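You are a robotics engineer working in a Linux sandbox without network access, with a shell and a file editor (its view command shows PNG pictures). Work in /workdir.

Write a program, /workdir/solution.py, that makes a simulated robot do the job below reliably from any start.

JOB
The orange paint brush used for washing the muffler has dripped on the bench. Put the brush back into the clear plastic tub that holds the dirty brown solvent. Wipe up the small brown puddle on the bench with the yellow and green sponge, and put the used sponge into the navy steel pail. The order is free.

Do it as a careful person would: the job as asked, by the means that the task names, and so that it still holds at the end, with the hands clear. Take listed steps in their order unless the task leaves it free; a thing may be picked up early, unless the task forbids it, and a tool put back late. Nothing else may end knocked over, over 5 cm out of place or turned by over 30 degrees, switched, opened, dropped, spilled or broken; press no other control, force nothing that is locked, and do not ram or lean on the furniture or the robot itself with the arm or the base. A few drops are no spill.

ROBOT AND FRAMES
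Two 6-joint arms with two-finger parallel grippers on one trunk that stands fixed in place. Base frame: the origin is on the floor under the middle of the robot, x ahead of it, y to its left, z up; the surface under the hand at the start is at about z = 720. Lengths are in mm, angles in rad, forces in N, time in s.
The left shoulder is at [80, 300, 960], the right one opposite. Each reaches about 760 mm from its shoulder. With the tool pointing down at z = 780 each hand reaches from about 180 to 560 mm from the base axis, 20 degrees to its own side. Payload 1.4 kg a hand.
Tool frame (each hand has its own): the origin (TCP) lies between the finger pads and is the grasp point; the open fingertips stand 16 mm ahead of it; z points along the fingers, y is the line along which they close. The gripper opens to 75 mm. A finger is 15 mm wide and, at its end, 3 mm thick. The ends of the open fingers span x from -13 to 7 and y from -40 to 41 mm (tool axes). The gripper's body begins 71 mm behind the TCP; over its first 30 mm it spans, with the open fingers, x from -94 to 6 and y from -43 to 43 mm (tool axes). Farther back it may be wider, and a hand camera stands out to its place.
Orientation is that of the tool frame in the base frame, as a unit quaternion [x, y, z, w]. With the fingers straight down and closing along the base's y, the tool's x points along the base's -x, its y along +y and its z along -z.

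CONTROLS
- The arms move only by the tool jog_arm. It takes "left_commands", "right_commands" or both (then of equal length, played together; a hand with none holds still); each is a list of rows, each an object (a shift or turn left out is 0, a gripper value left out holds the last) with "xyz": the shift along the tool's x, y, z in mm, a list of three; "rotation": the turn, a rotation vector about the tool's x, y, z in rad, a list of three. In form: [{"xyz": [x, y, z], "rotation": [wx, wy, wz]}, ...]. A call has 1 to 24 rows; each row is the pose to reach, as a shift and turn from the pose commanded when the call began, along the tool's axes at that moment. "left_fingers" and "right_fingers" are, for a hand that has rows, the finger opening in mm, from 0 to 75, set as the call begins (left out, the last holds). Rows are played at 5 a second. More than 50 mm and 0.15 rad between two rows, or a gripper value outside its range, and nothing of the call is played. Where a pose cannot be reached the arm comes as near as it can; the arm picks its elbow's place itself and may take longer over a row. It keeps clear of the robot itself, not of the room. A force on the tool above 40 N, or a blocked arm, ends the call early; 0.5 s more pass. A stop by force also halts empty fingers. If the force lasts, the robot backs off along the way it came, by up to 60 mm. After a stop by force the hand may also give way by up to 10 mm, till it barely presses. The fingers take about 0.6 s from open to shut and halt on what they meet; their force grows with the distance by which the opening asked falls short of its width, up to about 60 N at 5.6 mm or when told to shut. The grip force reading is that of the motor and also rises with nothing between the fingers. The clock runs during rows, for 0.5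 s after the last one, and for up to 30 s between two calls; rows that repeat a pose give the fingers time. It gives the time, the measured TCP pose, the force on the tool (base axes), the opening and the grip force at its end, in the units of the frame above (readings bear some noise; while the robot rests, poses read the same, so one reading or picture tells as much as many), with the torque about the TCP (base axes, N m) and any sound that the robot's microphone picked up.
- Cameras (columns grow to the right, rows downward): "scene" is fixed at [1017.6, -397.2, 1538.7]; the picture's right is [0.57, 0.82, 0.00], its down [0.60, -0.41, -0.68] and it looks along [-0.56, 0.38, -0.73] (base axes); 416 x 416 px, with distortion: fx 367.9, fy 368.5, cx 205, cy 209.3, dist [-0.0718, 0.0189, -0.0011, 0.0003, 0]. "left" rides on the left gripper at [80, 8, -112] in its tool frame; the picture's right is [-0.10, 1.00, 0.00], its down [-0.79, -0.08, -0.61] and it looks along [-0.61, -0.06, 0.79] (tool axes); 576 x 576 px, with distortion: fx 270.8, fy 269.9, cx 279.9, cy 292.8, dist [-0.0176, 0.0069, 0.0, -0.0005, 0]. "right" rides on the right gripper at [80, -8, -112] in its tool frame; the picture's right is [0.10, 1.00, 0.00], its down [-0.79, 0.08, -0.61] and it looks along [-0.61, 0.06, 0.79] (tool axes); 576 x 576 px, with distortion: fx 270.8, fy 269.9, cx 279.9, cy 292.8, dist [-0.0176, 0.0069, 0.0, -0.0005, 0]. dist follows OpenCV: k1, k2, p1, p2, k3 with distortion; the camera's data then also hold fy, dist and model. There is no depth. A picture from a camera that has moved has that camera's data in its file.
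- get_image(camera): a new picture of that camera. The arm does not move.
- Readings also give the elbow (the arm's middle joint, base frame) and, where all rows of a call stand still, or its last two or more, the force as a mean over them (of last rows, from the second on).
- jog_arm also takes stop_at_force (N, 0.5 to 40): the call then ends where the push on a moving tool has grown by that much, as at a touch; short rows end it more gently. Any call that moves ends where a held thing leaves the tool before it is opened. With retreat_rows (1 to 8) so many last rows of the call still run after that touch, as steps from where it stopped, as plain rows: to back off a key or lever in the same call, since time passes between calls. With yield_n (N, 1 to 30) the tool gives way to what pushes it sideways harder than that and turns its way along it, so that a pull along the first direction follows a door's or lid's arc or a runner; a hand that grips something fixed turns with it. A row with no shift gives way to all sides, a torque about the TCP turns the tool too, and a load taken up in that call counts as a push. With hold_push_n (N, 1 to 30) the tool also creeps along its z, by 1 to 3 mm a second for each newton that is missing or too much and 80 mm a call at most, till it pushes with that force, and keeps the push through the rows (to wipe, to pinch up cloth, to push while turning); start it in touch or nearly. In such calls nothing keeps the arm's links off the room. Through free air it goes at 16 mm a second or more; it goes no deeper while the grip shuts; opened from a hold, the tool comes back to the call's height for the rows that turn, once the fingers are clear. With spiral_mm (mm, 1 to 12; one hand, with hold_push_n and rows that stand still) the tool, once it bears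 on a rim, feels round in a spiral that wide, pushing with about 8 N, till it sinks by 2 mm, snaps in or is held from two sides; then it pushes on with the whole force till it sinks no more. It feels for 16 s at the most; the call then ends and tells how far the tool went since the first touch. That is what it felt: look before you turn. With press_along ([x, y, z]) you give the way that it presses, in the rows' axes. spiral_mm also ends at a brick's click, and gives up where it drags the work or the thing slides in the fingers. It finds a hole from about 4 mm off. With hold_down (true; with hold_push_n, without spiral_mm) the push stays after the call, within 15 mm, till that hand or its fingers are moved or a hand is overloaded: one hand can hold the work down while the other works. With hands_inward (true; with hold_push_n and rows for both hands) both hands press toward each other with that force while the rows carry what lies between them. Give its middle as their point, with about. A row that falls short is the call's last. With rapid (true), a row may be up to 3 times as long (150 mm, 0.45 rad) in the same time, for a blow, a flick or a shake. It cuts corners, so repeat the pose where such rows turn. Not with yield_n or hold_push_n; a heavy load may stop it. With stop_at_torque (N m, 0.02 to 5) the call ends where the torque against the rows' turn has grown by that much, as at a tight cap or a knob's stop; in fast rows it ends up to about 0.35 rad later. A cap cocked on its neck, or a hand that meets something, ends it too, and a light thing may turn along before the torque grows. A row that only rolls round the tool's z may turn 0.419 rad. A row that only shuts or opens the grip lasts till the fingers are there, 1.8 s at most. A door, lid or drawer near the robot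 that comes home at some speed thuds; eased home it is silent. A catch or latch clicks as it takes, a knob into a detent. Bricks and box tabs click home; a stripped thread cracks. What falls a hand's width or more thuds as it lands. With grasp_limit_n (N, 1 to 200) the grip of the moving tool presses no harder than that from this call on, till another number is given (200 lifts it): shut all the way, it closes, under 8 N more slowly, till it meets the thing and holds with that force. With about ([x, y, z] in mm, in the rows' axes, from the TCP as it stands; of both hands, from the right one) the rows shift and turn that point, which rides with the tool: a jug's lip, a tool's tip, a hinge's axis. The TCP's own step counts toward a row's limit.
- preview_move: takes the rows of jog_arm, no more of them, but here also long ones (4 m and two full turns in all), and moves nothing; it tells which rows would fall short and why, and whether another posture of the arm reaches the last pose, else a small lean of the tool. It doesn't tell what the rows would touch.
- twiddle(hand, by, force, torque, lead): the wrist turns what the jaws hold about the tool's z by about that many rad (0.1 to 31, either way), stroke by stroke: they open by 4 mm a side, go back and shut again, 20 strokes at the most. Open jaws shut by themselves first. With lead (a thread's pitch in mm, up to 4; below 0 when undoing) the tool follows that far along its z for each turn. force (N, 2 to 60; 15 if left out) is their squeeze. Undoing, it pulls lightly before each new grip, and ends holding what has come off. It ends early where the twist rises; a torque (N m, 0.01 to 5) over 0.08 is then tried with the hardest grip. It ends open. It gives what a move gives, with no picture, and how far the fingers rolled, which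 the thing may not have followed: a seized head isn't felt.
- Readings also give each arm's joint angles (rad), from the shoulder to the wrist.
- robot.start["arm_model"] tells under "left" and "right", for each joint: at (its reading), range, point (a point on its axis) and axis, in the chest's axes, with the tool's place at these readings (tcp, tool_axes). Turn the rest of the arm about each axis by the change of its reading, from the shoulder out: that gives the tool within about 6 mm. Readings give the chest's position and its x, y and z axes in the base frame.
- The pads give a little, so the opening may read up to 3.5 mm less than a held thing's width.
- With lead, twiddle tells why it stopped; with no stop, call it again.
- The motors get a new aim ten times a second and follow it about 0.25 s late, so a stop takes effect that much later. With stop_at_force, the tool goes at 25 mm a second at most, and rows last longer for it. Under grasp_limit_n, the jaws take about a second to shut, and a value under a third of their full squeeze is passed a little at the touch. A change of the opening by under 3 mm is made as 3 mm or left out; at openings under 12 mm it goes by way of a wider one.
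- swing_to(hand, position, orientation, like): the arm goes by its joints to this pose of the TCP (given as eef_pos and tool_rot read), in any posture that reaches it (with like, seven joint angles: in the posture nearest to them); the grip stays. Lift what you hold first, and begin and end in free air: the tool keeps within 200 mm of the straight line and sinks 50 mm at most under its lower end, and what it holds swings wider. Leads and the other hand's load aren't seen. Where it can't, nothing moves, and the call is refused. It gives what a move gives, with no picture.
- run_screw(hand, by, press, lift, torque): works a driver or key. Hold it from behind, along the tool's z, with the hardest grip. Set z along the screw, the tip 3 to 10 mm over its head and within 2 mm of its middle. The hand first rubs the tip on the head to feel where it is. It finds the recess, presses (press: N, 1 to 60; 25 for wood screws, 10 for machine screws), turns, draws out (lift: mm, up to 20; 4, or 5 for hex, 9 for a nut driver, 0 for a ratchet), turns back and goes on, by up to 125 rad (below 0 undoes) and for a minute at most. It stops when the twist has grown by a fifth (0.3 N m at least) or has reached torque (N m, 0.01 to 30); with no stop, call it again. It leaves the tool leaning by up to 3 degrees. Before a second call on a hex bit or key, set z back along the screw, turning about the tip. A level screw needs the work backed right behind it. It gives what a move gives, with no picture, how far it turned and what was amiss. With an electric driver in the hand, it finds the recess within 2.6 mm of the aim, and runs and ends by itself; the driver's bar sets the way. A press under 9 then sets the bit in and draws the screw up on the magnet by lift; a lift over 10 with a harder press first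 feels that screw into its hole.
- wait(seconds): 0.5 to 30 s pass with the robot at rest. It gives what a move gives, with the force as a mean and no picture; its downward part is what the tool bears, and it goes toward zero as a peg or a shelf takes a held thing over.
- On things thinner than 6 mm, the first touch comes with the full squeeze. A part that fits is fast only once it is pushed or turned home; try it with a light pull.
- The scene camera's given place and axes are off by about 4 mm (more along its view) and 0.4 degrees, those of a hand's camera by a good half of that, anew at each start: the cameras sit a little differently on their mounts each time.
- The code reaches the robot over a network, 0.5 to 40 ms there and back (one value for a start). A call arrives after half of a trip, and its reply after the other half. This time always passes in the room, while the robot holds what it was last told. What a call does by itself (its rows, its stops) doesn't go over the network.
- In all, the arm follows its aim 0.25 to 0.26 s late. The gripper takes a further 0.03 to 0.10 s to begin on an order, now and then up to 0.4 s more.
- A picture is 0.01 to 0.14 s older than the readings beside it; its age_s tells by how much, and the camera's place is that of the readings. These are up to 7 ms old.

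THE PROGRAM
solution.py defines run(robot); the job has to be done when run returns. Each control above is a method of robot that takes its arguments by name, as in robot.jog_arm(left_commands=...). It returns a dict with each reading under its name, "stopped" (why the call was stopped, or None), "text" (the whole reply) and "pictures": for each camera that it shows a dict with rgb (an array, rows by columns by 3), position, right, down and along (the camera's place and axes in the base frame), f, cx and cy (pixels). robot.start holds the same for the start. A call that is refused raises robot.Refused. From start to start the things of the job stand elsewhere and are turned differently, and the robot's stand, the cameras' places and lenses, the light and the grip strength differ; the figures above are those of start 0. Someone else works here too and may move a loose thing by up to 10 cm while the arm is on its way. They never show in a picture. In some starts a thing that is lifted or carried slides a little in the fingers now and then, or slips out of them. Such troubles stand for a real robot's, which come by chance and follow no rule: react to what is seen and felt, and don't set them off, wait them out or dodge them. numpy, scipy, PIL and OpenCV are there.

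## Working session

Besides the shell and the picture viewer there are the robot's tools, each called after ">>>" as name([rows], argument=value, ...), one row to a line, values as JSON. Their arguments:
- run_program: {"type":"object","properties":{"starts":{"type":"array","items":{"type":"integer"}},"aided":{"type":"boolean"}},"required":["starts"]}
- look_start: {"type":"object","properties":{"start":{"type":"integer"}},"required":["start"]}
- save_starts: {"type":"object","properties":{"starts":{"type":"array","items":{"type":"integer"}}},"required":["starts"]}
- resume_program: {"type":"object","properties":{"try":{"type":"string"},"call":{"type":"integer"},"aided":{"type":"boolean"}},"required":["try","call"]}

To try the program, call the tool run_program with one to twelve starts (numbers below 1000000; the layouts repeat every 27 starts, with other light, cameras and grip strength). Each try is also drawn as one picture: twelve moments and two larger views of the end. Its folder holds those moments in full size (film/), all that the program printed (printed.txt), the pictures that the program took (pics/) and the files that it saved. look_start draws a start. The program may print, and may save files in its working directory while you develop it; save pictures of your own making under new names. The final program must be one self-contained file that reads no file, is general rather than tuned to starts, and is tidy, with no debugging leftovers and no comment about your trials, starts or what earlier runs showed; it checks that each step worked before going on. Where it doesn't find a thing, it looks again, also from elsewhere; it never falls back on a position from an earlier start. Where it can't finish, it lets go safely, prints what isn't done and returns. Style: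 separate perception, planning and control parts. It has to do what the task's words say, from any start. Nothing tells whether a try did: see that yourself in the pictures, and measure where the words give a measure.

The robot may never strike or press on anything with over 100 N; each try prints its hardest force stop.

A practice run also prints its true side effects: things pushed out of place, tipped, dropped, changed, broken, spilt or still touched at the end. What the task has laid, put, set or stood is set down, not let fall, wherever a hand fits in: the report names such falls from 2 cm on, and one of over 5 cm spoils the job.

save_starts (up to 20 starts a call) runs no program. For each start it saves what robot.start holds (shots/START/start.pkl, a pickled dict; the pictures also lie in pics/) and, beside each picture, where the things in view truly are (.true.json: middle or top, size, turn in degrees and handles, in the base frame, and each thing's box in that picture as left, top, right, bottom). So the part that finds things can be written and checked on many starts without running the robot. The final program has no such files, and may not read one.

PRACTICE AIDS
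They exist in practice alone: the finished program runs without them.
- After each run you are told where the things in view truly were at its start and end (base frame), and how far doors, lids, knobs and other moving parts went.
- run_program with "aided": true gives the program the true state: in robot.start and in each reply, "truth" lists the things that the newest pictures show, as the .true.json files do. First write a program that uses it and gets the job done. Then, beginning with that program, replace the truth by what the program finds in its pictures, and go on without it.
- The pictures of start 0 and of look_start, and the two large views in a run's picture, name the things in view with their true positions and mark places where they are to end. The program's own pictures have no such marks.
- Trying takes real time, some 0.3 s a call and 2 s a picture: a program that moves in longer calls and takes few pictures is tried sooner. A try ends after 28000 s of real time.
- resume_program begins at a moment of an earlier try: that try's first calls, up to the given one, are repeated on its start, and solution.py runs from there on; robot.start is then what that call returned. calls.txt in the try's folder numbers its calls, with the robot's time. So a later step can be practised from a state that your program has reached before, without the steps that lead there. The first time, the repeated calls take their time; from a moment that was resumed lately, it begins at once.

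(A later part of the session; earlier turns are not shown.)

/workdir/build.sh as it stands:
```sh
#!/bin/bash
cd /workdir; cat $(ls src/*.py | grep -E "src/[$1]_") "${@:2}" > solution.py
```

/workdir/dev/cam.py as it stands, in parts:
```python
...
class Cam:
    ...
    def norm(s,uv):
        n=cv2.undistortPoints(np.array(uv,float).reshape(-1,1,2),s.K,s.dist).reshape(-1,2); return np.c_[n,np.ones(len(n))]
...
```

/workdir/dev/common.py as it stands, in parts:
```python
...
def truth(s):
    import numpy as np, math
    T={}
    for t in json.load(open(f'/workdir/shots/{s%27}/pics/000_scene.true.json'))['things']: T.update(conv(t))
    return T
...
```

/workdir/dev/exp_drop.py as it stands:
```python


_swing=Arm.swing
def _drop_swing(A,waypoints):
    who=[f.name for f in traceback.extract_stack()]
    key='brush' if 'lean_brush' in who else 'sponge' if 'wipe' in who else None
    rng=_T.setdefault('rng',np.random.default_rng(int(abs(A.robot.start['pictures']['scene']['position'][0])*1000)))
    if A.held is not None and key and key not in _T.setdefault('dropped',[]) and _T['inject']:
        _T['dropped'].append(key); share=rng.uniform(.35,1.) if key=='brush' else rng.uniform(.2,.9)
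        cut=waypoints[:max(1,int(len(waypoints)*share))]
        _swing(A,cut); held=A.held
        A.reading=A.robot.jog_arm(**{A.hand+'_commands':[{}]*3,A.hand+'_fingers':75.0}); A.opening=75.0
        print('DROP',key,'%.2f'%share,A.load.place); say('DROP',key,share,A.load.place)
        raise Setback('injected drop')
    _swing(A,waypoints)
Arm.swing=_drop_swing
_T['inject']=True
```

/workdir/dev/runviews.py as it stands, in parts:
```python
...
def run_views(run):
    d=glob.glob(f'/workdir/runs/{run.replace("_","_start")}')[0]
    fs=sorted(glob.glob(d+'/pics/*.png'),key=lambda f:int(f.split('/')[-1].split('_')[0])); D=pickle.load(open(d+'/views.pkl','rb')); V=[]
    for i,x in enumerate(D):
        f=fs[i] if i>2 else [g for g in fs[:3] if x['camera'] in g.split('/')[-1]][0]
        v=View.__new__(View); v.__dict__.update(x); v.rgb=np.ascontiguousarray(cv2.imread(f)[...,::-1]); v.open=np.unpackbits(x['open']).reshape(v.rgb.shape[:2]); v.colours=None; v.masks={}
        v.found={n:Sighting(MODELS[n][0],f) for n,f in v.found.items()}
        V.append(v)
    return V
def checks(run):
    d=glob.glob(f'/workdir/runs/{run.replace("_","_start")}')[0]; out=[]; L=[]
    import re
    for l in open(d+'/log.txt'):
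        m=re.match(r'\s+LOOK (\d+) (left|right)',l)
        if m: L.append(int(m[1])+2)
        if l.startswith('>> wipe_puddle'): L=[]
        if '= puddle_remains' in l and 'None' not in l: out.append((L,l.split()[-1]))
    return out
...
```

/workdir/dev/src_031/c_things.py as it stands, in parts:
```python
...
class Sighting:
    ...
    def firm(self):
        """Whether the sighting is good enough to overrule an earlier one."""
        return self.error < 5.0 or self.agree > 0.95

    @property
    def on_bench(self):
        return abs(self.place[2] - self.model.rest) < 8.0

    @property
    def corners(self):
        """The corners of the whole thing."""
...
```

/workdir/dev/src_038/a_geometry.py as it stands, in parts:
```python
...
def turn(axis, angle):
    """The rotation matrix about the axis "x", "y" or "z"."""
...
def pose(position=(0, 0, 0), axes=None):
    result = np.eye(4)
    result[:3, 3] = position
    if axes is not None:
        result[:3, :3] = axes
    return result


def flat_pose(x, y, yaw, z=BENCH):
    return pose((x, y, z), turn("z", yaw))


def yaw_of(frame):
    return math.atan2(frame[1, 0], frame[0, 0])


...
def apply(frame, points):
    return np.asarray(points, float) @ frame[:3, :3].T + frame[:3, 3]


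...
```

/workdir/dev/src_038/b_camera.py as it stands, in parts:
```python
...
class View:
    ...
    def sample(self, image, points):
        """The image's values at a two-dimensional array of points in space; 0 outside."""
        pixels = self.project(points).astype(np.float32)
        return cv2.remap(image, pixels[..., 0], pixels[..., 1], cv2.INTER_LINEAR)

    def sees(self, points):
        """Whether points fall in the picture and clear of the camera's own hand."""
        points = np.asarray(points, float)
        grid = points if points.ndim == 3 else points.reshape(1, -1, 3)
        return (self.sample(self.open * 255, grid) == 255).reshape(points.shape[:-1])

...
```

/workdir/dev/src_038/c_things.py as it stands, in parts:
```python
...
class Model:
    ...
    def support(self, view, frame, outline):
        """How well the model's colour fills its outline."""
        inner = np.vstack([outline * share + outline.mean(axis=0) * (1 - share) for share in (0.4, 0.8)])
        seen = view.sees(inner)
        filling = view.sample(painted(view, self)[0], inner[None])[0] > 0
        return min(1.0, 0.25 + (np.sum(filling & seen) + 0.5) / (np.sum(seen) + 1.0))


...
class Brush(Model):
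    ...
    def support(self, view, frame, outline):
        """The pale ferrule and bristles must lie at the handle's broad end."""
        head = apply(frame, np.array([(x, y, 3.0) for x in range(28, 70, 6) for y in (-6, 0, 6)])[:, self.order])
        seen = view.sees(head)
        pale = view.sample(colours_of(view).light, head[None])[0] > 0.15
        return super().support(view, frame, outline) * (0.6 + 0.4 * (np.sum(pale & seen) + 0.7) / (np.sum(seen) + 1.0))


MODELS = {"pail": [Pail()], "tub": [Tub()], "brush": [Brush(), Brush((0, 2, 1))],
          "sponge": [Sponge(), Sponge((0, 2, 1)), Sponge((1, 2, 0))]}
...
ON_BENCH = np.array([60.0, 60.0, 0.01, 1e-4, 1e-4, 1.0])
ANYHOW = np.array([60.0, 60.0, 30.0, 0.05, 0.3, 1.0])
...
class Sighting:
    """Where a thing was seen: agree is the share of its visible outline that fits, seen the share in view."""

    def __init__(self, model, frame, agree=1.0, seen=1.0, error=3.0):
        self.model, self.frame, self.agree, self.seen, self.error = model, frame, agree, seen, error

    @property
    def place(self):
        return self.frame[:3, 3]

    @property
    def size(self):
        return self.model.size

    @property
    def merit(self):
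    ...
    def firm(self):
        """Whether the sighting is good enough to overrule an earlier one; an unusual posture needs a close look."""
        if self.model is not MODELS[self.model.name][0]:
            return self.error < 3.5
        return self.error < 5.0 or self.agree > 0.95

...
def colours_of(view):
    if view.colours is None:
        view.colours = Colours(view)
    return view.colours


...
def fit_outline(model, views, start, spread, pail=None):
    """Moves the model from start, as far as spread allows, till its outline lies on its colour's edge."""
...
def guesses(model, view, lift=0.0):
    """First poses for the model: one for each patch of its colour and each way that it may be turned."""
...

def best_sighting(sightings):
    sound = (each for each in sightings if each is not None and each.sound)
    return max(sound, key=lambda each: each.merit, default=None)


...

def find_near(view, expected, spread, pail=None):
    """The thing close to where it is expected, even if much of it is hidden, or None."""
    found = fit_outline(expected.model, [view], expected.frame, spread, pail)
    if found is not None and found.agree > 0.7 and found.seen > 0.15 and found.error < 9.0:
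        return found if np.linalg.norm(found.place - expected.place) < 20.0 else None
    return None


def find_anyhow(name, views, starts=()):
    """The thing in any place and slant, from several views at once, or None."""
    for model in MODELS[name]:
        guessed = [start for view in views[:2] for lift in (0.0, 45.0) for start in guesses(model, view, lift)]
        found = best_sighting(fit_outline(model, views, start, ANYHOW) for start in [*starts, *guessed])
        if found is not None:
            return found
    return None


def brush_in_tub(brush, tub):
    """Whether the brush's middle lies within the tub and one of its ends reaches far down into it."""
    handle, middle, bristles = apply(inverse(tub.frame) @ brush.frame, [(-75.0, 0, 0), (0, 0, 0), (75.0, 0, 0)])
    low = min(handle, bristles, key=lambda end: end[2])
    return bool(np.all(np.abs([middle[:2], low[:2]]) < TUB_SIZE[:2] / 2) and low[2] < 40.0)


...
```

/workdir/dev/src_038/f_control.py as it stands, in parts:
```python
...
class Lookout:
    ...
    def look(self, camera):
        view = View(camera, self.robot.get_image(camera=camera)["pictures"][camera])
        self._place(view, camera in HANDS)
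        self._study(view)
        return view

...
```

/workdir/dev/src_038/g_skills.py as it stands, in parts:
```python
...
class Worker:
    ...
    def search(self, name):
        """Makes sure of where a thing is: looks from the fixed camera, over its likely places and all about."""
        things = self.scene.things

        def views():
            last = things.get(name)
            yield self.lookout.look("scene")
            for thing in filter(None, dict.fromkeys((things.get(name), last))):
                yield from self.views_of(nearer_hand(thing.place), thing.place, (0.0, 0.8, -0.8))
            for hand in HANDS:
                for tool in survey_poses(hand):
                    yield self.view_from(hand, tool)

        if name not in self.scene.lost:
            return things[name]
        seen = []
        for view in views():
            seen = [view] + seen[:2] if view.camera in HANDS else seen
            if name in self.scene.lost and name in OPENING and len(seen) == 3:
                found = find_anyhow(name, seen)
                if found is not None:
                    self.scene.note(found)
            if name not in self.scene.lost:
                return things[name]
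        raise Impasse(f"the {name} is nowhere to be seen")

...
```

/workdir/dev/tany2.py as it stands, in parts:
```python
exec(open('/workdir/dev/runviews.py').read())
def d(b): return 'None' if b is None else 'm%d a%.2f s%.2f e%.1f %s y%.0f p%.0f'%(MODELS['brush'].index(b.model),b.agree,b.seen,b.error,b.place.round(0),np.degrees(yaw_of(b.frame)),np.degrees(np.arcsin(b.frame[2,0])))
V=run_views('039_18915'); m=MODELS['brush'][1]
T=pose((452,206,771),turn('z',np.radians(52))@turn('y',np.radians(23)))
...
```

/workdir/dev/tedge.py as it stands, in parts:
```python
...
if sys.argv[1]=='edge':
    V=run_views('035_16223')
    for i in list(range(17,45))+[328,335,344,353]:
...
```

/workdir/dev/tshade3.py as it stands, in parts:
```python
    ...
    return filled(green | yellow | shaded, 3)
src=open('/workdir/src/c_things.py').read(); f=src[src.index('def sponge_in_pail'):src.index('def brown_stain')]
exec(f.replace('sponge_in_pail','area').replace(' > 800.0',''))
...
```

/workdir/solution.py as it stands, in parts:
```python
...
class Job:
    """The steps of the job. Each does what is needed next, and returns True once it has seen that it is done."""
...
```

View /workdir/v/a.png

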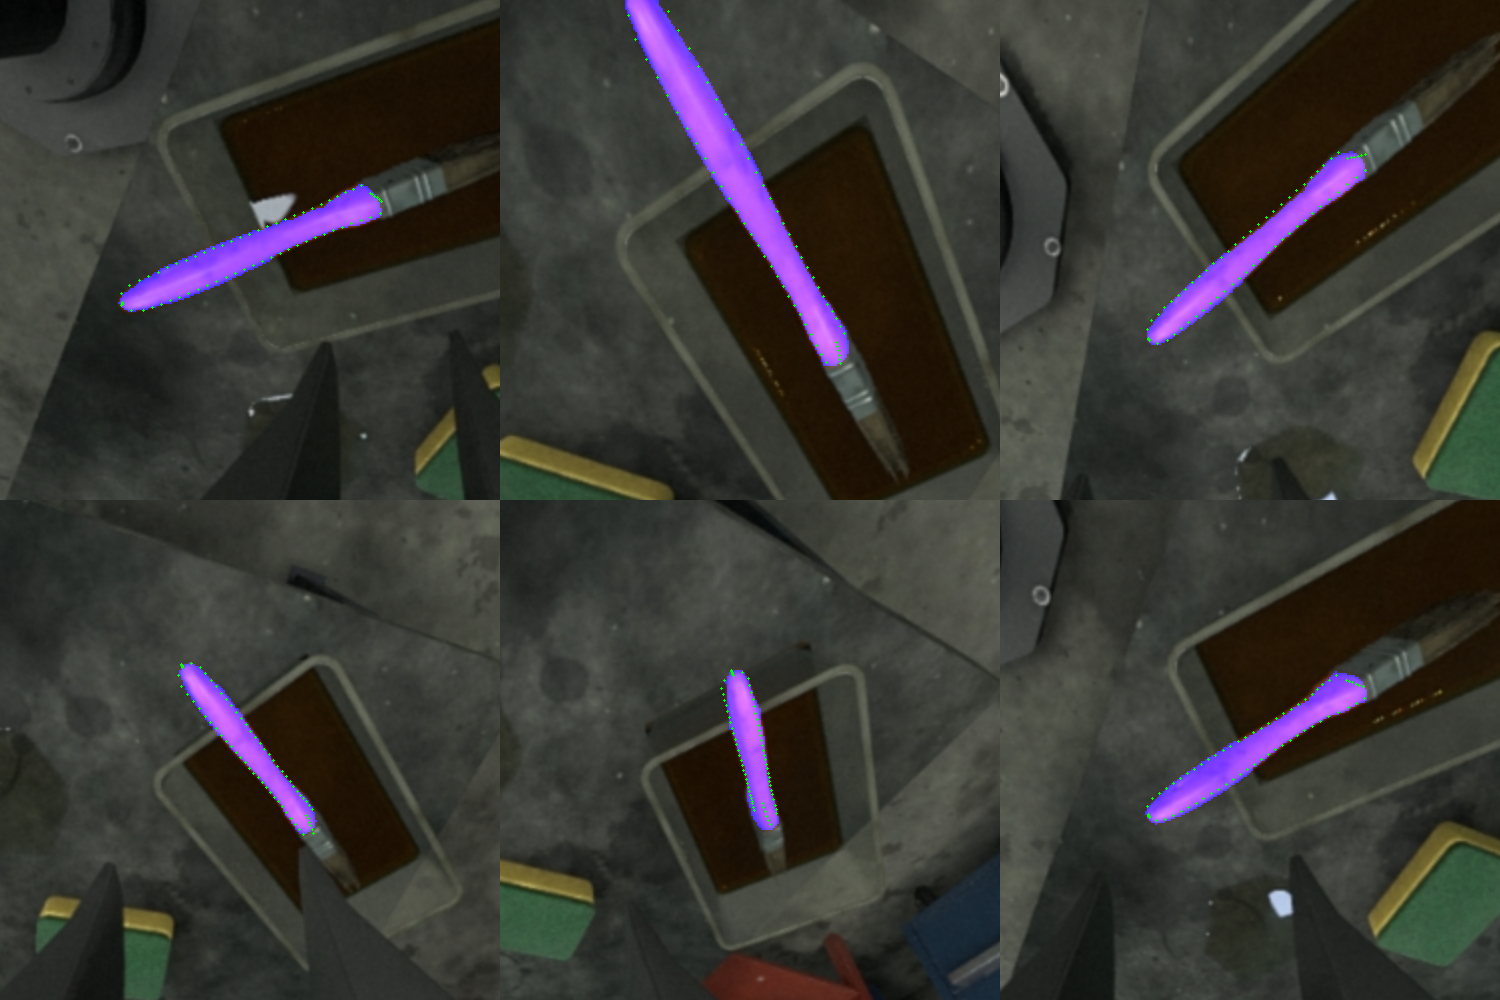

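```bash
cd /workdir && cat > dev/tpale.py <<'EOF'
exec(open('/workdir/dev/runviews.py').read())
def share(m,view,frame,kind):
    head=np.array([(x,y,3.0) for x in range(28,70,6) for y in (-6,0,6)])[:,m.order]
    P=np.array([apply(frame,head+(0,b,0)) for b in (0,-30,30)]); seen=view.sees(P[0]); L=view.sample(colours_of(view).light,P)
    pale={'abs':L[0]>.15,'min':L[0]>L[1:].min(0)+.15,'min25':L[0]>L[1:].min(0)+.25,'mean':L[0]>L[1:].mean(0)+.15,'max':L[0]>L[1:].max(0)+.1}[kind]
    return (np.sum(pale&seen)+.7)/(np.sum(seen)+1) if seen.sum()>10 else np.nan
K=['abs','min','min25','mean','max']; R={}
runs=sorted(d.split('/')[-1].replace('_start','_') for d in glob.glob('/workdir/runs/03[3-9]_*') if os.path.exists(d+'/views.pkl'))
for r in runs[::2]+['039_18915','035_16223']:
    try: V=run_views(r)
    except Exception as e: continue
    for v in V[:60]:
        t=v.truth.get('brush')
        if not t: continue
        edge=45<t.get('tilt',0)<135; m=MODELS['brush'][edge]; z=t['centre'][2]
        if z>780: continue
        slant=0 if z<742 else .35
        T=pose(t['centre'],turn('z',np.radians(t['yaw']))@turn('y',slant))
        f=fit_outline(m,[v],T,np.array([30,30,.01,1e-4,1e-4,.3]))
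        if f is None or f.seen<.7 or f.agree<.5 or np.linalg.norm(f.place-T[:3,3])>25: continue
        rev=f.frame@pose((-74,0,0),turn('z',np.pi))
        R.setdefault((v.camera=='scene',edge,slant>0),[]).append([[share(m,v,F,k) for k in K] for F in (f.frame,rev)])
for k,a in sorted(R.items()):
    a=np.array(a); print('scene,edge,tub',k,len(a))
    for i,n in enumerate(K): print('   ',n.ljust(6),'true',np.nanpercentile(a[:,0,i],[2,10,50]),'rev',np.nanpercentile(a[:,1,i],[50,90,98]),'wrong',np.mean(a[:,1,i]>a[:,0,i]-.1).round(3))
EOF
sed -i '1i import os' dev/tpale.py; time python3 dev/tpale.py
```

```text
scene,edge,tub (False, False, False) 157
    abs    true [0.98 0.99 0.99] rev [0.14 0.8  0.98] wrong 0.057
    min    true [0.99 0.99 0.99] rev [0.4  0.67 0.82] wrong 0.006
    min25  true [0.98 0.99 0.99] rev [0.17 0.44 0.58] wrong 0.0
    mean   true [0.98 0.99 0.99] rev [0.17 0.53 0.59] wrong 0.0
    max    true [0.98 0.99 0.99] rev [0.12 0.53 0.67] wrong 0.0
scene,edge,tub (False, False, True) 13
    abs    true [0.72 0.76 0.94] rev [0.76 0.95 0.98] wrong 0.231
    min    true [0.99 0.99 0.99] rev [0.49 0.86 0.89] wrong 0.077
    min25  true [0.99 0.99 0.99] rev [0.3  0.79 0.87] wrong 0.077
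    mean   true [0.99 0.99 0.99] rev [0.26 0.75 0.87] wrong 0.077
    max    true [0.99 0.99 0.99] rev [0.08 0.33 0.38] wrong 0.0
scene,edge,tub (False, True, False) 31
    abs    true [0.99 0.99 0.99] rev [0.12 0.49 0.49] wrong 0.0
    min    true [0.99 0.99 0.99] rev [0.24 0.85 0.92] wrong 0.065
    min25  true [0.99 0.99 0.99] rev [0.15 0.76 0.83] wrong 0.0
    mean   true [0.97 0.99 0.99] rev [0.15 0.62 0.65] wrong 0.0
    max    true [0.92 0.94 0.99] rev [0.12 0.35 0.4 ] wrong 0.0
scene,edge,tub (False, True, True) 52
    abs    true [0.08 0.12 0.26] rev [0.17 0.99 0.99] wrong 0.154
    min    true [0.99 0.99 0.99] rev [0.58 0.99 0.99] wrong 0.115
    min25  true [0.99 0.99 0.99] rev [0.26 0.99 0.99] wrong 0.0
    mean   true [0.94 0.99 0.99] rev [0.3  0.99 0.99] wrong 0.0
    max    true [0.9  0.94 0.99] rev [0.21 0.85 0.9 ] wrong 0.0
scene,edge,tub (True, False, False) 28
    abs    true [0.53 0.59 0.99] rev [0.03 0.8  0.99] wrong 0.107
    min    true [0.9  0.91 0.99] rev [0.12 0.53 0.6 ] wrong 0.0
    min25  true [0.9  0.91 0.99] rev [0.03 0.3  0.46] wrong 0.0
    mean   true [0.71 0.75 0.99] rev [0.03 0.4  0.4 ] wrong 0.0
    max    true [0.49 0.56 0.99] rev [0.03 0.35 0.4 ] wrong 0.0
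scene,edge,tub (True, False, True) 33
    abs    true [0.56 0.58 0.69] rev [0.17 0.99 0.99] wrong 0.182
    min    true [0.99 0.99 0.99] rev [0.44 0.53 0.68] wrong 0.0
    min25  true [0.97 0.99 0.99] rev [0.35 0.4  0.54] wrong 0.0
    mean   true [0.99 0.99 0.99] rev [0.21 0.3  0.43] wrong 0.0
    max    true [0.85 0.85 0.9 ] rev [0.03 0.03 0.08] wrong 0.0
scene,edge,tub (True, True, True) 8
    abs    true [0.44 0.44 0.49] rev [nan nan nan] wrong 0.0
    min    true [0.99 0.99 0.99] rev [nan nan nan] wrong 0.0
    min25  true [0.99 0.99 0.99] rev [nan nan nan] wrong 0.0
    mean   true [0.99 0.99 0.99] rev [nan nan nan] wrong 0.0
    max    true [0.99 0.99 0.99] rev [nan nan nan] wrong 0.0
numpy/lib/_nanfunctions_impl.py:1406: RuntimeWarning: All-NaN slice encountered
  return _nanquantile_unchecked(

real	0m33.455s
user	0m29.942s
sys	0m1.264s
```

```bash
cd /workdir && python3 - <<'EOF'
import re
p='src/c_things.py'; s=open(p).read()
old=s[s.index('        """The pale ferrule and bristles must lie at'):s.index('        return super().support(view, frame, outline) * (0.6')]
new='''        """The ferrule and bristles, paler than what lies beside them, must be at the handle's broad end."""
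        head = np.array([(x, y, 3.0) for x in range(28, 70, 6) for y in (-6, 0, 6)])[:, self.order]
        rows = np.array([apply(frame, head + (0.0, beside, 0.0)) for beside in (0.0, -30.0, 30.0)])
        seen, light = view.sees(rows[0]), view.sample(colours_of(view).light, rows)
        pale = light[0] > light[1:].min(axis=0) + 0.25
'''
s=s.replace(old,new)
old=s[s.index('        """Whether the sighting is good enough to overrule'):s.index('    @property\n    def on_bench')]
new='''        """Whether the sighting is good enough to overrule an earlier one.

        An unusual posture needs a close look. So does the brush, which from afar looks the same on the tub's rim.
        """
        if self.model is not MODELS[self.model.name][0]:
            return self.error < 3.5
        return self.error < 5.0 or self.agree > 0.95 and self.model.name != "brush"

'''
s=s.replace(old,new)
old=s[s.index('def best_sighting('):s.index('def find_near(')]
new='''def best_fit(name, views, starts, spread, pail=None):
    """The thing in its usual posture, unless another fits clearly better, or None. starts(model) gives first poses."""
    found = None
    for model in MODELS[name]:
        fits = (fit_outline(model, views, start, spread, pail) for start in starts(model))
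        best = max((fit for fit in fits if fit is not None and fit.sound), key=lambda fit: fit.merit, default=None)
        if best is not None and (found is None or best.agree > found.agree + 0.1):
            found = best
        if found is not None and found.agree > 0.85:
            break
    return found


def find_on_bench(name, view, last=None, pail=None):
    """The thing as it rests on the bench in this view, or None."""
    def starts(model):
        known = [] if last is None else [flat_pose(*last.place[:2], yaw_of(last.frame), model.rest)]
        return guesses(model, view) + known

    return best_fit(name, [view], starts, ON_BENCH, pail)


'''
s=s.replace(old,new)
old=s[s.index('def find_anyhow('):s.index('def brush_in_tub(')]
new='''def find_anyhow(name, views, known=()):
    """The thing in any place and slant, from several views at once, or None."""
    def starts(model):
        return [*known, *(start for view in views[:2] for lift in (0.0, 45.0) for start in guesses(model, view, lift))]

    return best_fit(name, views, starts, ANYHOW)


'''
s=s.replace(old,new)
open(p,'w').write(s)
EOF
grep -n best_sighting src/*.py; cat > dev/tany.py <<'EOF'
exec(open('/workdir/dev/runviews.py').read())
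import os,re
def d(b): return 'None' if b is None else 'm%d a%.2f s%.2f e%.1f %s y%.0f p%.0f'%(MODELS['brush'].index(b.model),b.agree,b.seen,b.error,b.place.round(0),np.degrees(yaw_of(b.frame)),np.degrees(np.arcsin(b.frame[2,0])))
for run,sets in (('039_18915',[(29,28),(35,34,33),(36,35,34),(37,36,35),(22,21,20),(43,42,41)]),('039_18902',[(47,46,45)])):
    V=run_views(run)
    for ks in sets:
        vs=[V[k+2] for k in ks]; t=vs[0].truth.get('brush'); print(run,ks,t['centre'],t['yaw'],t['tilt'],d(find_anyhow('brush',vs)))
for D in sorted(glob.glob('/workdir/runs/03[3-9]_*')):
    if not os.path.exists(D+'/views.pkl'): continue
    L=[];sets=[]
    for l in open(D+'/log.txt'):
        m=re.match(r'\s+LOOK (\d+) (left|right)',l)
        if m: L.append(int(m[1])+2)
        if '= find_anyhow' in l: last=L[-2:],l
        if l.startswith('>> wipe_puddle') and L and 'last' in dir(): sets=[last]; break
    if sets:
        V=run_views(D.split('/')[-1].replace('_start','_')); ks,l=sets[0]; print(D[-14:],d(find_anyhow('brush',[V[k] for k in ks])),'|',l[17:75].strip()); del last
EOF
python3 dev/tany.py
```

```text
039_18915 (29, 28) [454.0, 204.0, 771.0] 52.0 90 m1 a0.97 s1.00 e4.8 [453. 212. 777.] y54 p-16
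039_18915 (35, 34, 33) [454.0, 204.0, 771.0] 52.0 90 m1 a0.95 s1.00 e4.1 [453. 213. 779.] y55 p-14
039_18915 (36, 35, 34) [454.0, 204.0, 771.0] 52.0 90 m1 a0.96 s1.00 e3.4 [453. 212. 776.] y55 p-15
039_18915 (37, 36, 35) [454.0, 204.0, 771.0] 52.0 90 m1 a0.93 s1.00 e2.9 [454. 211. 773.] y54 p-18
039_18915 (22, 21, 20) [431.0, 166.0, 787.0] 17.0 96 m1 a0.96 s1.00 e3.2 [430. 170. 790.] y18 p6
039_18915 (43, 42, 41) [454.0, 204.0, 771.0] 52.0 90 m1 a0.95 s1.00 e4.0 [453. 213. 779.] y55 p-14
039_18902 (47, 46, 45) [486.0, 242.0, 784.0] -54.0 5 m0 a0.98 s0.93 e3.3 [492. 247. 784.] y-54 p-1
033_start10800 m0 a0.99 s1.00 e3.3 [404. 260. 763.] y-74 p-19 | '[405.  260.8 763.5] y-74 a0.99 s1.00 e3.2', 'pitch -19',
033_start10803 m0 a0.99 s1.00 e2.6 [511. 272. 763.] y-32 p-18 | '[509.6 270.9 762.6] y-32 a0.86 s1.00 e2.7', 'pitch -18',
033_start10807 m0 a0.99 s1.00 e3.4 [458. 233. 765.] y76 p-20 | '[458.7 235.3 765.6] y76 a0.95 s1.00 e3.4', 'pitch -20', N
033_start10808 m0 a0.99 s1.00 e3.0 [414. 201. 764.] y-56 p-17 | '[408.3 206.9 762.2] y-55 a0.99 s1.00 e3.0', 'pitch -17',
033_start10809 m0 a0.99 s1.00 e2.9 [403. 226. 763.] y-67 p-19 | '[401.7 224.7 763. ] y-67 a0.99 s1.00 e2.9', 'pitch -19',
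033_start10811 m0 a0.99 s1.00 e2.9 [388. 166. 764.] y24 p-18 | '[388.7 166.5 764.2] y24 a0.95 s1.00 e2.9', 'pitch -18', N
033_start10812 m0 a0.99 s1.00 e3.5 [397. 238. 766.] y72 p-19 | '[396.7 240.1 765.4] y72 a0.98 s1.00 e3.5', 'pitch -19', N
033_start10815 m0 a0.99 s1.00 e3.3 [462. 223. 764.] y56 p-18 | '[461.4 221.5 763.7] y56 a0.96 s1.00 e3.4', 'pitch -19', N
033_start10816 m0 a0.99 s1.00 e2.9 [335. 204. 763.] y29 p-19 | '[337.  202.8 763.5] y28 a0.99 s1.00 e2.9', 'pitch -18', N
033_start10817 m0 a0.99 s1.00 e2.6 [366. 211. 764.] y-5 p-19 | '[366.2 210.9 763.6] y-5 a0.97 s1.00 e2.7', 'pitch -19', N
034_start10803 m0 a0.99 s1.00 e2.6 [509. 274. 763.] y-32 p-18 | '[508.3 273.7 763.2] y-32 a0.88 s1.00 e2.6', 'pitch -18',
034_start10818 m0 a0.99 s1.00 e3.1 [389. 276. 766.] y51 p-18 | '[392.2 276.5 765.6] y50 a0.94 s1.00 e3.1', 'pitch -18', N
034_start10820 m0 a0.99 s1.00 e3.5 [386. 167. 764.] y61 p-17 | '[386.4 169.5 763.1] y61 a0.98 s1.00 e3.5', 'pitch -18', N
034_start10822 m0 a0.99 s1.00 e3.6 [447. 225. 764.] y77 p-19 | '[446.3 222.  764. ] y77 a0.89 s1.00 e3.6', 'pitch -19', N
034_start10824 m0 a0.99 s1.00 e2.8 [354. 206. 762.] y-35 p-17 | '[349.  210.4 759.7] y-34 a0.99 s1.00 e2.8', 'pitch -17',
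034_start10825 m0 a0.99 s1.00 e3.1 [502. 300. 763.] y61 p-18 | '[500.7 297.7 763. ] y61 a0.86 s1.00 e3.1', 'pitch -18', N
034_start13501 m0 a0.99 s1.00 e2.7 [373. 249. 765.] y9 p-18 | '[370.7 247.8 764. ] y9 a0.97 s1.00 e2.7', 'pitch -19', No
034_start13503 m0 a0.99 s1.00 e2.6 [512. 274. 762.] y-32 p-18 | '[510.  274.5 762. ] y-32 a0.85 s1.00 e2.6', 'pitch -18',
034_start13504 m0 a0.99 s1.00 e2.8 [498. 196. 763.] y22 p-18 | '[497.2 192.8 762.4] y21 a0.92 s1.00 e2.8', 'pitch -18', N
034_start13510 m0 a0.99 s1.00 e3.1 [489. 216. 764.] y-79 p-19 | '[487.7 215.2 763. ] y-78 a0.99 s1.00 e3.1', 'pitch -20',
034_start13513 m0 a0.99 s1.00 e3.7 [469. 166. 764.] y73 p-19 | '[469.2 163.8 763.3] y72 a0.98 s1.00 e3.6', 'pitch -20', N
034_start13514 m0 a0.99 s1.00 e2.5 [528. 263. 763.] y-11 p-18 | '[522.9 264.3 759.9] y-11 a0.85 s1.00 e3.6', 'pitch -22',
035_start16204 m0 a0.99 s1.00 e2.7 [488. 193. 766.] y20 p-20 | '[487.6 188.4 765.3] y20 a0.91 s1.00 e2.7', 'pitch -20', {
035_start16214 m0 a0.99 s1.00 e2.5 [528. 263. 763.] y-10 p-18 | '[525.7 265.  763.2] y-10 a0.86 s1.00 e2.5', 'pitch -18',
035_start16221 m0 a0.99 s1.00 e2.5 [491. 220. 764.] y-21 p-19 | '[488.2 220.4 763.8] y-21 a0.91 s1.00 e2.5', 'pitch -19',
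035_start16223 m1 a0.93 s1.00 e4.5 [521.  68. 733.] y-57 p6 | one
037_start16204 m0 a0.99 s1.00 e2.7 [495. 194. 764.] y22 p-19 | '[494.  190.3 763.8] y21 a0.93 s1.00 e2.7', 'pitch -19', {
037_start16223 m0 a0.99 s1.00 e2.9 [459. 204. 764.] y27 p-18 | '[455.3 201.  763.1] y27 a0.93 s1.00 e2.9', 'pitch -18', {
039_start18900 m0 a0.99 s1.00 e3.2 [402. 263. 764.] y-74 p-19 | '[404.1 263.  764.1] y-74 a0.99 s1.00 e3.2', 'pitch -19',
039_start18902 m0 a0.99 s1.00 e4.7 [536. 249. 761.] y116 p-18 | '[534.2 247.  759.6] y115 a0.95 s1.00 e4.5', 'pitch -20',
039_start18903 m0 a0.99 s1.00 e2.6 [510. 272. 762.] y-32 p-18 | '[508.6 271.3 761.8] y-32 a0.84 s1.00 e2.7', 'pitch -18',
039_start18905 m0 a0.99 s1.00 e2.9 [392. 235. 765.] y44 p-18 | '[385.9 233.5 762.2] y44 a0.90 s1.00 e2.9', 'pitch -20', {
039_start18906 m0 a0.99 s1.00 e2.9 [440. 260. 763.] y-57 p-19 | '[439.2 260.7 763.4] y-57 a0.99 s1.00 e2.8', 'pitch -19',
039_start18908 m0 a0.99 s1.00 e2.8 [417. 198. 762.] y-55 p-18 | '[407.7 203.2 759.8] y-54 a0.99 s1.00 e2.8', 'pitch -18',
039_start18909 m0 a0.99 s1.00 e3.2 [401. 228. 764.] y-68 p-18 | '[399.9 227.4 763.6] y-68 a0.99 s1.00 e3.2', 'pitch -18',
039_start18911 m0 a0.99 s1.00 e2.8 [388. 167. 764.] y23 p-18 | '[387.3 167.4 764.2] y23 a0.95 s1.00 e2.8', 'pitch -18', {
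039_start18913 m0 a0.99 s1.00 e3.7 [469. 163. 766.] y72 p-19 | '[467.3 161.5 764.9] y71 a0.97 s1.00 e3.6', 'pitch -19', {
039_start18915 m1 a0.96 s1.00 e3.8 [452. 212. 776.] y55 p-15 | one
039_start18917 m0 a0.99 s1.00 e2.6 [367. 211. 765.] y-5 p-19 | '[366.  210.5 763.4] y-5 a0.85 s1.00 e2.9', 'pitch -21', {
039_start18920 m0 a0.99 s1.00 e3.5 [390. 160. 765.] y54 p-18 | '[390.5 162.2 763.7] y54 a0.99 s1.00 e3.5', 'pitch -19', {
```

```bash
cd /workdir && cat > dev/slips.py <<'EOF'
import glob,re,sys,os
tot={}
for D in sorted(glob.glob('/workdir/runs/0[2-9]*_*')):
    if not os.path.exists(D+'/log.txt'): continue
    name=None; ev=[]; t0=0
    for l in open(D+'/log.txt'):
        m=re.match(r'>> take (\w+)',l)
        if m: name=m[1]
        m=re.match(r'\s+([lr]) t([\d.]+) (\S+) .*pos \[(.*?)\].* w ([\d.]+) g ([\d.]+)(.*)',l)
        if not m: continue
        if 'take>grip>fingers' in m[3] or 'take>fingers' in m[3]:
            if float(m[5])>6: ev.append(name[0]+m[1]); t0=float(m[2]); z0=float(m[4].split()[2]); w=m[5]
        elif 'left the tool' in m[7] and float(m[5])<6 and ev: ev[-1]+='!(t+%.1f z+%.0f w%s)'%(float(m[2])-t0,float(m[4].split()[2])-z0,w)
    for e in ev: k=e[0]; tot.setdefault(k,[0,0]); tot[k][0]+=1; tot[k][1]+='!' in e
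    if any('!' in e for e in ev): print(D[14:],*ev)
    tot.setdefault('starts',[0,0]); tot['starts'][0]+=1; tot['starts'][1]+=any('!' in e for e in ev)
print(tot)
EOF
python3 dev/slips.py
```

```text
020_start139 br!(t+4.7 z+38 w16.2) br bl sl sr
020_start158 br bl!(t+4.3 z+86 w15.8) bl!(t+2.1 z+37 w15.8) bl!(t+4.8 z+88 w15.7) bl sl sr
021_start148 br bl!(t+2.4 z+31 w15.8) bl sl sr
021_start151 bl!(t+2.7 z+37 w16.7) bl sl sr
023_start2001 br bl!(t+4.7 z+71 w16.1) bl!(t+3.9 z+83 w15.6) bl sl sr
023_start3002 br bl!(t+2.6 z+32 w15.8) bl sl sr
023_start500004 bl!(t+5.6 z+48 w16.4) bl sl sr
025_start2718 bl!(t+4.3 z+34 w16.2) bl sl sr
031_start5401 br bl!(t+4.7 z+71 w15.7) bl sl sr
031_start5421 br bl!(t+2.2 z+31 w16.1) bl!(t+2.3 z+32 w16.0) bl!(t+2.3 z+33 w16.1) bl sl sr
031_start5423 br!(t+2.6 z+33 w15.7) br bl!(t+2.4 z+26 w15.7) bl sl sr
034_start10825 bl!(t+2.3 z+35 w16.1) bl sl sr
035_start16223 br bl!(t+4.7 z+92 w15.7) bl bl bl bl bl bl bl bl bl bl bl bl bl bl sl sr!(t+2.2 z+27 w27.3) sr!(t+3.4 z+37 w33.2)!(t+3.9 z+38 w33.2) sr sr!(t+9.0 z+39 w36.4) sr!(t+8.1 z+39 w35.3) sr!(t+8.9 z+38 w33.2) sr!(t+2.6 z+35 w31.1)!(t+2.9 z+35 w31.1) sr
037_start16223 br bl!(t+4.2 z+53 w15.7) bl sl sr
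039_start18902 br bl!(t+2.7 z+34 w15.7) bl bl bl sl sl sr
039_start18903 br bl!(t+4.5 z+59 w15.9) bl sl sl sr
039_start18905 br bl!(t+4.7 z+84 w15.9) bl!(t+2.6 z+36 w15.9) bl!(t+4.3 z+81 w15.9) bl!(t+2.9 z+37 w15.9) bl sl sl sr
039_start18908 br!(t+16.4 z+37 w15.9) bl bl sl sl sr
039_start18909 br!(t+1.6 z+38 w15.9) br bl bl sr sr sr
039_start18913 br!(t+5.9 z+47 w16.1) br bl bl sl sl sr
{'b': [227, 29], 's': [218, 6], 'starts': [110, 20]}
```

```bash
cd /workdir && cat dev/exp_drop.py > dev/exp_drop2.py && sed -i 's/rng.uniform(.35,1.)/rng.uniform(.7,1.)/' dev/exp_drop2.py && cat >> dev/exp_drop2.py <<'EOF'
Job.wipe_puddle=Job.bin_sponge=lambda s:True
EOF
./build.sh a-h dev/dbg.py dev/exp_drop2.py && python3 -c "import ast;ast.parse(open('solution.py').read())" && cat dev/fk.sh && timeout 500 python3 dev/fake.py 108 109 | tail -5
```

```text
#!/bin/bash
# fk.sh FIRST LAST OUT : each seed with a time limit, two at a time
cd /workdir; seq $1 $2 | OMP_NUM_THREADS=1 xargs -P2 -I{} sh -c 'timeout 100 python3 dev/fake.py {} {} || echo {} TIMEOUT' > $3 2>&1
108 L0 ok take3 lean1 wipe1 lay1 move2 lowe1 fall 9 pail off 4 2s MOVED brush [ 460. -155.] [493. -81.]   
109 L1 ok take4 lay2 lean1 wipe1 move2 lowe1 fall 7 pail off 6 3s MOVED brush [ 358. -180.] [ 401. -238.]   
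```

>>> run_program(starts=[18902,18915,18906,18900,18904,18907,18910,18912,18914,18916,18918,18921], aided=true)

```text
start 18902: the program ran to its end; ended at 107 s after 67 calls; force stops 0; side effects: orange brush was dropped, not set down; sponge was laid on the spill, not wiped over it; orange paint brush was let fall 11 cm into its place; picture: runs/040_start18902/film.png
truly, at the start (base frame, mm): orange paint brush middle [411.0, -172.0, 726.0], turned -146.0 degrees; clear plastic tub middle [526.0, 257.0, 749.0], turned 26.0 degrees; sponge middle [654.0, -6.0, 736.0]; navy steel pail middle [627.0, -194.0, 795.0], turned -4.0 degrees; chrome heat shield middle [725.0, 235.0, 728.0], turned -76.0 degrees; exhaust paint lid middle [725.0, 105.0, 722.0], turned -90.0 degrees
truly, at the end (base frame, mm): orange paint brush middle [516.0, 237.0, 759.0], turned 102.0 degrees; clear plastic tub middle [526.0, 257.0, 749.0], turned 26.0 degrees; sponge middle [654.0, -6.0, 736.0]; navy steel pail middle [627.0, -194.0, 795.0], turned -4.0 degrees
DROP brush 0.96 [530.7 219.6 877. ]
t106 real209 pics23 [('injected drop', 1)]

start 18915: the program ran to its end; ended at 104 s after 64 calls; force stops 0; side effects: orange brush was dropped, not set down; sponge was laid on the spill, not wiped over it; orange paint brush was let fall 10 cm into its place; picture: runs/040_start18915/film.png
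truly, at the start (base frame, mm): orange paint brush middle [472.0, -306.0, 726.0], turned 148.0 degrees; clear plastic tub middle [475.0, 232.0, 749.0], turned 143.0 degrees; sponge middle [623.0, 127.0, 736.0]; navy steel pail middle [729.0, -107.0, 795.0], turned 29.0 degrees; chrome heat shield middle [775.0, 235.0, 728.0], turned -76.0 degrees
truly, at the end (base frame, mm): orange paint brush middle [462.0, 226.0, 758.0], turned 34.0 degrees; clear plastic tub middle [475.0, 232.0, 749.0], turned 143.0 degrees; sponge middle [623.0, 127.0, 736.0]; navy steel pail middle [729.0, -107.0, 795.0], turned 29.0 degrees
DROP brush 0.92 [460.1 196.  872.9]
t104 real201 pics22 [('injected drop', 1)]

start 18906: the program ran to its end; ended at 150 s after 100 calls; force stops 0; side effects: orange brush was dropped, not set down; sponge was laid on the spill, not wiped over it; orange paint brush was let fall 8 cm into its place; picture: runs/040_start18906/film.png
truly, at the start (base frame, mm): orange paint brush middle [386.0, -253.0, 726.0], turned 46.0 degrees; clear plastic tub middle [450.0, 240.0, 749.0], turned 33.0 degrees; sponge middle [608.0, 155.0, 736.0]; navy steel pail middle [685.0, -108.0, 795.0], turned -159.0 degrees; chrome heat shield middle [725.0, 235.0, 728.0], turned -76.0 degrees; exhaust paint lid middle [725.0, 105.0, 722.0], turned -90.0 degrees
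truly, at the end (base frame, mm): orange paint brush middle [446.0, 262.0, 760.0], turned -67.0 degrees; clear plastic tub middle [450.0, 240.0, 749.0], turned 33.0 degrees; sponge middle [608.0, 155.0, 736.0]; navy steel pail middle [685.0, -108.0, 795.0], turned -159.0 degrees
DROP brush 0.99 [436.9 241.2 877.1]
t150 real292 pics35 [('injected drop', 1), ('the left hand has met something on its way down', 1)]

start 18900: the program ran to its end; ended at 111 s after 70 calls; force stops 0; side effects: sponge was laid on the spill, not wiped over it; picture: runs/040_start18900/film.png
truly, at the start (base frame, mm): orange paint brush middle [449.0, -155.0, 726.0], turned -38.0 degrees; clear plastic tub middle [409.0, 238.0, 749.0], turned 17.0 degrees; sponge middle [616.0, 162.0, 736.0]; navy steel pail middle [696.0, -130.0, 795.0], turned -110.0 degrees; chrome heat shield middle [725.0, 285.0, 728.0], turned -76.0 degrees; exhaust paint lid middle [725.0, 155.0, 722.0], turned -90.0 degrees
truly, at the end (base frame, mm): orange paint brush middle [407.0, 259.0, 761.0], turned -71.0 degrees; clear plastic tub middle [409.0, 238.0, 749.0], turned 17.0 degrees; sponge middle [616.0, 162.0, 736.0]; navy steel pail middle [696.0, -130.0, 795.0], turned -110.0 degrees
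DROP brush 0.93 [ 449.6 -123.4  768.5]
t111 real213 pics25 [('injected drop', 1)]

start 18904: the program ran to its end; ended at 135 s after 79 calls; force stops 0; side effects: sponge was laid on the spill, not wiped over it; picture: runs/040_start18904/film.png
truly, at the start (base frame, mm): orange paint brush middle [463.0, -213.0, 726.0], turned 127.0 degrees; clear plastic tub middle [511.0, 185.0, 749.0], turned 110.0 degrees; sponge middle [685.0, 56.0, 736.0]; navy steel pail middle [785.0, -157.0, 795.0], turned 175.0 degrees; chrome heat shield middle [775.0, 235.0, 728.0], turned -76.0 degrees
truly, at the end (base frame, mm): orange paint brush middle [490.0, 174.0, 761.0], turned 20.0 degrees; clear plastic tub middle [511.0, 185.0, 749.0], turned 110.0 degrees; sponge middle [685.0, 56.0, 736.0]; navy steel pail middle [785.0, -157.0, 795.0], turned 175.0 degrees
DROP brush 0.88 [490.2 138.2 861.9]
t135 real260 pics25 [('injected drop', 1)]

start 18907: the program ran to its end; ended at 106 s after 68 calls; force stops 0; side effects: sponge was laid on the spill, not wiped over it; picture: runs/040_start18907/film.png
truly, at the start (base frame, mm): orange paint brush middle [386.0, -115.0, 726.0], turned 1.0 degrees; clear plastic tub middle [462.0, 259.0, 749.0], turned -14.0 degrees; sponge middle [576.0, 59.0, 736.0]; navy steel pail middle [632.0, -188.0, 795.0], turned 51.0 degrees; chrome heat shield middle [675.0, 235.0, 728.0], turned -76.0 degrees; exhaust paint lid middle [675.0, 105.0, 722.0], turned -90.0 degrees; steel parts tray middle [810.0, 245.0, 734.0], turned -88.0 degrees
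truly, at the end (base frame, mm): orange paint brush middle [458.0, 235.0, 761.0], turned 74.0 degrees; clear plastic tub middle [462.0, 259.0, 749.0], turned -14.0 degrees; sponge middle [576.0, 59.0, 736.0]; navy steel pail middle [632.0, -188.0, 795.0], turned 51.0 degrees; chrome heat shield middle [675.0, 235.0, 728.0], turned -76.0 degrees
DROP brush 0.99 [399.1 -95.1 763.6]
t106 real192 pics24 [('injected drop', 1)]

start 18910: the program ran to its end; ended at 132 s after 82 calls; force stops 0; side effects: orange brush was dropped, not set down; sponge was laid on the spill, not wiped over it; orange paint brush was let fall 9 cm into its place; picture: runs/040_start18910/film.png
truly, at the start (base frame, mm): orange paint brush middle [471.0, -209.0, 726.0], turned -19.0 degrees; clear plastic tub middle [487.0, 195.0, 749.0], turned 14.0 degrees; sponge middle [669.0, 197.0, 736.0]; navy steel pail middle [740.0, -135.0, 795.0], turned 163.0 degrees; chrome heat shield middle [775.0, 235.0, 728.0], turned -76.0 degrees
truly, at the end (base frame, mm): orange paint brush middle [484.0, 217.0, 761.0], turned -76.0 degrees; clear plastic tub middle [487.0, 195.0, 749.0], turned 14.0 degrees; sponge middle [669.0, 197.0, 736.0]; navy steel pail middle [740.0, -135.0, 795.0], turned 163.0 degrees
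DROP brush 0.99 [485.9 191.6 875.6]
t132 real256 pics28 [('injected drop', 1)]

start 18912: the program ran to its end; ended at 114 s after 80 calls; force stops 0; side effects: sponge was laid on the spill, not wiped over it; picture: runs/040_start18912/film.png
truly, at the start (base frame, mm): orange paint brush middle [422.0, -129.0, 726.0], turned -107.0 degrees; clear plastic tub middle [392.0, 266.0, 749.0], turned -17.0 degrees; sponge middle [525.0, 222.0, 736.0]; navy steel pail middle [688.0, -73.0, 795.0], turned -8.0 degrees; chrome heat shield middle [725.0, 285.0, 728.0], turned -76.0 degrees; exhaust paint lid middle [725.0, 155.0, 722.0], turned -90.0 degrees
truly, at the end (base frame, mm): orange paint brush middle [386.0, 245.0, 761.0], turned 72.0 degrees; clear plastic tub middle [392.0, 266.0, 749.0], turned -17.0 degrees; sponge middle [525.0, 222.0, 736.0]; navy steel pail middle [688.0, -73.0, 795.0], turned -8.0 degrees
DROP brush 0.98 [ 425.6 -116.8  761.1]
t114 real208 pics30 [('injected drop', 1)]

start 18914: the program ran to its end; ended at 125 s after 85 calls; force stops 0; side effects: sponge was laid on the spill, not wiped over it; picture: runs/040_start18914/film.png
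truly, at the start (base frame, mm): orange paint brush middle [411.0, -120.0, 726.0], turned 163.0 degrees; clear plastic tub middle [535.0, 270.0, 749.0], turned -99.0 degrees; sponge middle [635.0, 114.0, 736.0]; navy steel pail middle [661.0, -108.0, 795.0], turned 76.0 degrees; chrome heat shield middle [725.0, 285.0, 728.0], turned -76.0 degrees; exhaust paint lid middle [725.0, 155.0, 722.0], turned -90.0 degrees
truly, at the end (base frame, mm): orange paint brush middle [516.0, 277.0, 760.0], turned -10.0 degrees; clear plastic tub middle [535.0, 270.0, 749.0], turned -99.0 degrees; sponge middle [635.0, 114.0, 736.0]; navy steel pail middle [661.0, -108.0, 795.0], turned 76.0 degrees
DROP brush 0.99 [429.6  27.1 779.9]
t125 real249 pics30 [('injected drop', 1)]

start 18916: the program ran to its end; ended at 114 s after 84 calls; force stops 0; side effects: sponge was laid on the spill, not wiped over it; picture: runs/040_start18916/film.png
truly, at the start (base frame, mm): orange paint brush middle [305.0, -137.0, 726.0], turned -91.0 degrees; clear plastic tub middle [353.0, 209.0, 749.0], turned 116.0 degrees; sponge middle [546.0, 131.0, 736.0]; navy steel pail middle [544.0, -184.0, 795.0], turned -173.0 degrees; chrome heat shield middle [675.0, 235.0, 728.0], turned -76.0 degrees; exhaust paint lid middle [675.0, 105.0, 722.0], turned -90.0 degrees; steel parts tray middle [810.0, 245.0, 734.0], turned -88.0 degrees
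truly, at the end (base frame, mm): orange paint brush middle [338.0, 201.0, 760.0], turned 26.0 degrees; clear plastic tub middle [353.0, 209.0, 749.0], turned 116.0 degrees; sponge middle [546.0, 131.0, 736.0]; navy steel pail middle [544.0, -184.0, 795.0], turned -173.0 degrees; chrome heat shield middle [675.0, 235.0, 728.0], turned -76.0 degrees
DROP brush 0.75 [ 310.2 -125.4  763.3]
t114 real217 pics32 [('injected drop', 1)]

start 18918: the program ran to its end; ended at 109 s after 68 calls; force stops 0; side effects: sponge was laid on the spill, not wiped over it; picture: runs/040_start18918/film.png
truly, at the start (base frame, mm): orange paint brush middle [395.0, -214.0, 726.0], turned -47.0 degrees; clear plastic tub middle [400.0, 287.0, 749.0], turned 139.0 degrees; sponge middle [578.0, 111.0, 736.0]; navy steel pail middle [672.0, -157.0, 795.0], turned 90.0 degrees; chrome heat shield middle [675.0, 285.0, 728.0], turned -76.0 degrees; exhaust paint lid middle [675.0, 155.0, 722.0], turned -90.0 degrees; copper exhaust gasket middle [750.0, 100.0, 722.0], turned -90.0 degrees; steel parts tray middle [810.0, 295.0, 734.0], turned -88.0 degrees
truly, at the end (base frame, mm): orange paint brush middle [392.0, 276.0, 759.0], turned 48.0 degrees; clear plastic tub middle [400.0, 287.0, 749.0], turned 139.0 degrees; sponge middle [578.0, 111.0, 736.0]; navy steel pail middle [672.0, -157.0, 795.0], turned 90.0 degrees; chrome heat shield middle [675.0, 285.0, 728.0], turned -76.0 degrees; exhaust paint lid middle [675.0, 155.0, 722.0], turned -90.0 degrees
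DROP brush 0.96 [ 404.8 -191.4  759.7]
t109 real195 pics24 [('injected drop', 1)]

start 18921: the program ran to its end; ended at 125 s after 80 calls; force stops 0; side effects: sponge was laid on the spill, not wiped over it; picture: runs/040_start18921/film.png
truly, at the start (base frame, mm): orange paint brush middle [489.0, -264.0, 726.0], turned -137.0 degrees; clear plastic tub middle [514.0, 218.0, 749.0], turned 71.0 degrees; sponge middle [625.0, 4.0, 736.0]; navy steel pail middle [716.0, -202.0, 795.0], turned -129.0 degrees; chrome heat shield middle [725.0, 185.0, 728.0], turned -76.0 degrees; exhaust paint lid middle [725.0, 55.0, 722.0], turned -90.0 degrees
truly, at the end (base frame, mm): orange paint brush middle [492.0, 227.0, 761.0], turned -18.0 degrees; clear plastic tub middle [514.0, 218.0, 749.0], turned 71.0 degrees; sponge middle [625.0, 4.0, 736.0]; navy steel pail middle [716.0, -202.0, 795.0], turned -129.0 degrees
DROP brush 0.84 [486.2 170.9 865.2]
t125 real234 pics27 [('injected drop', 1)]
```

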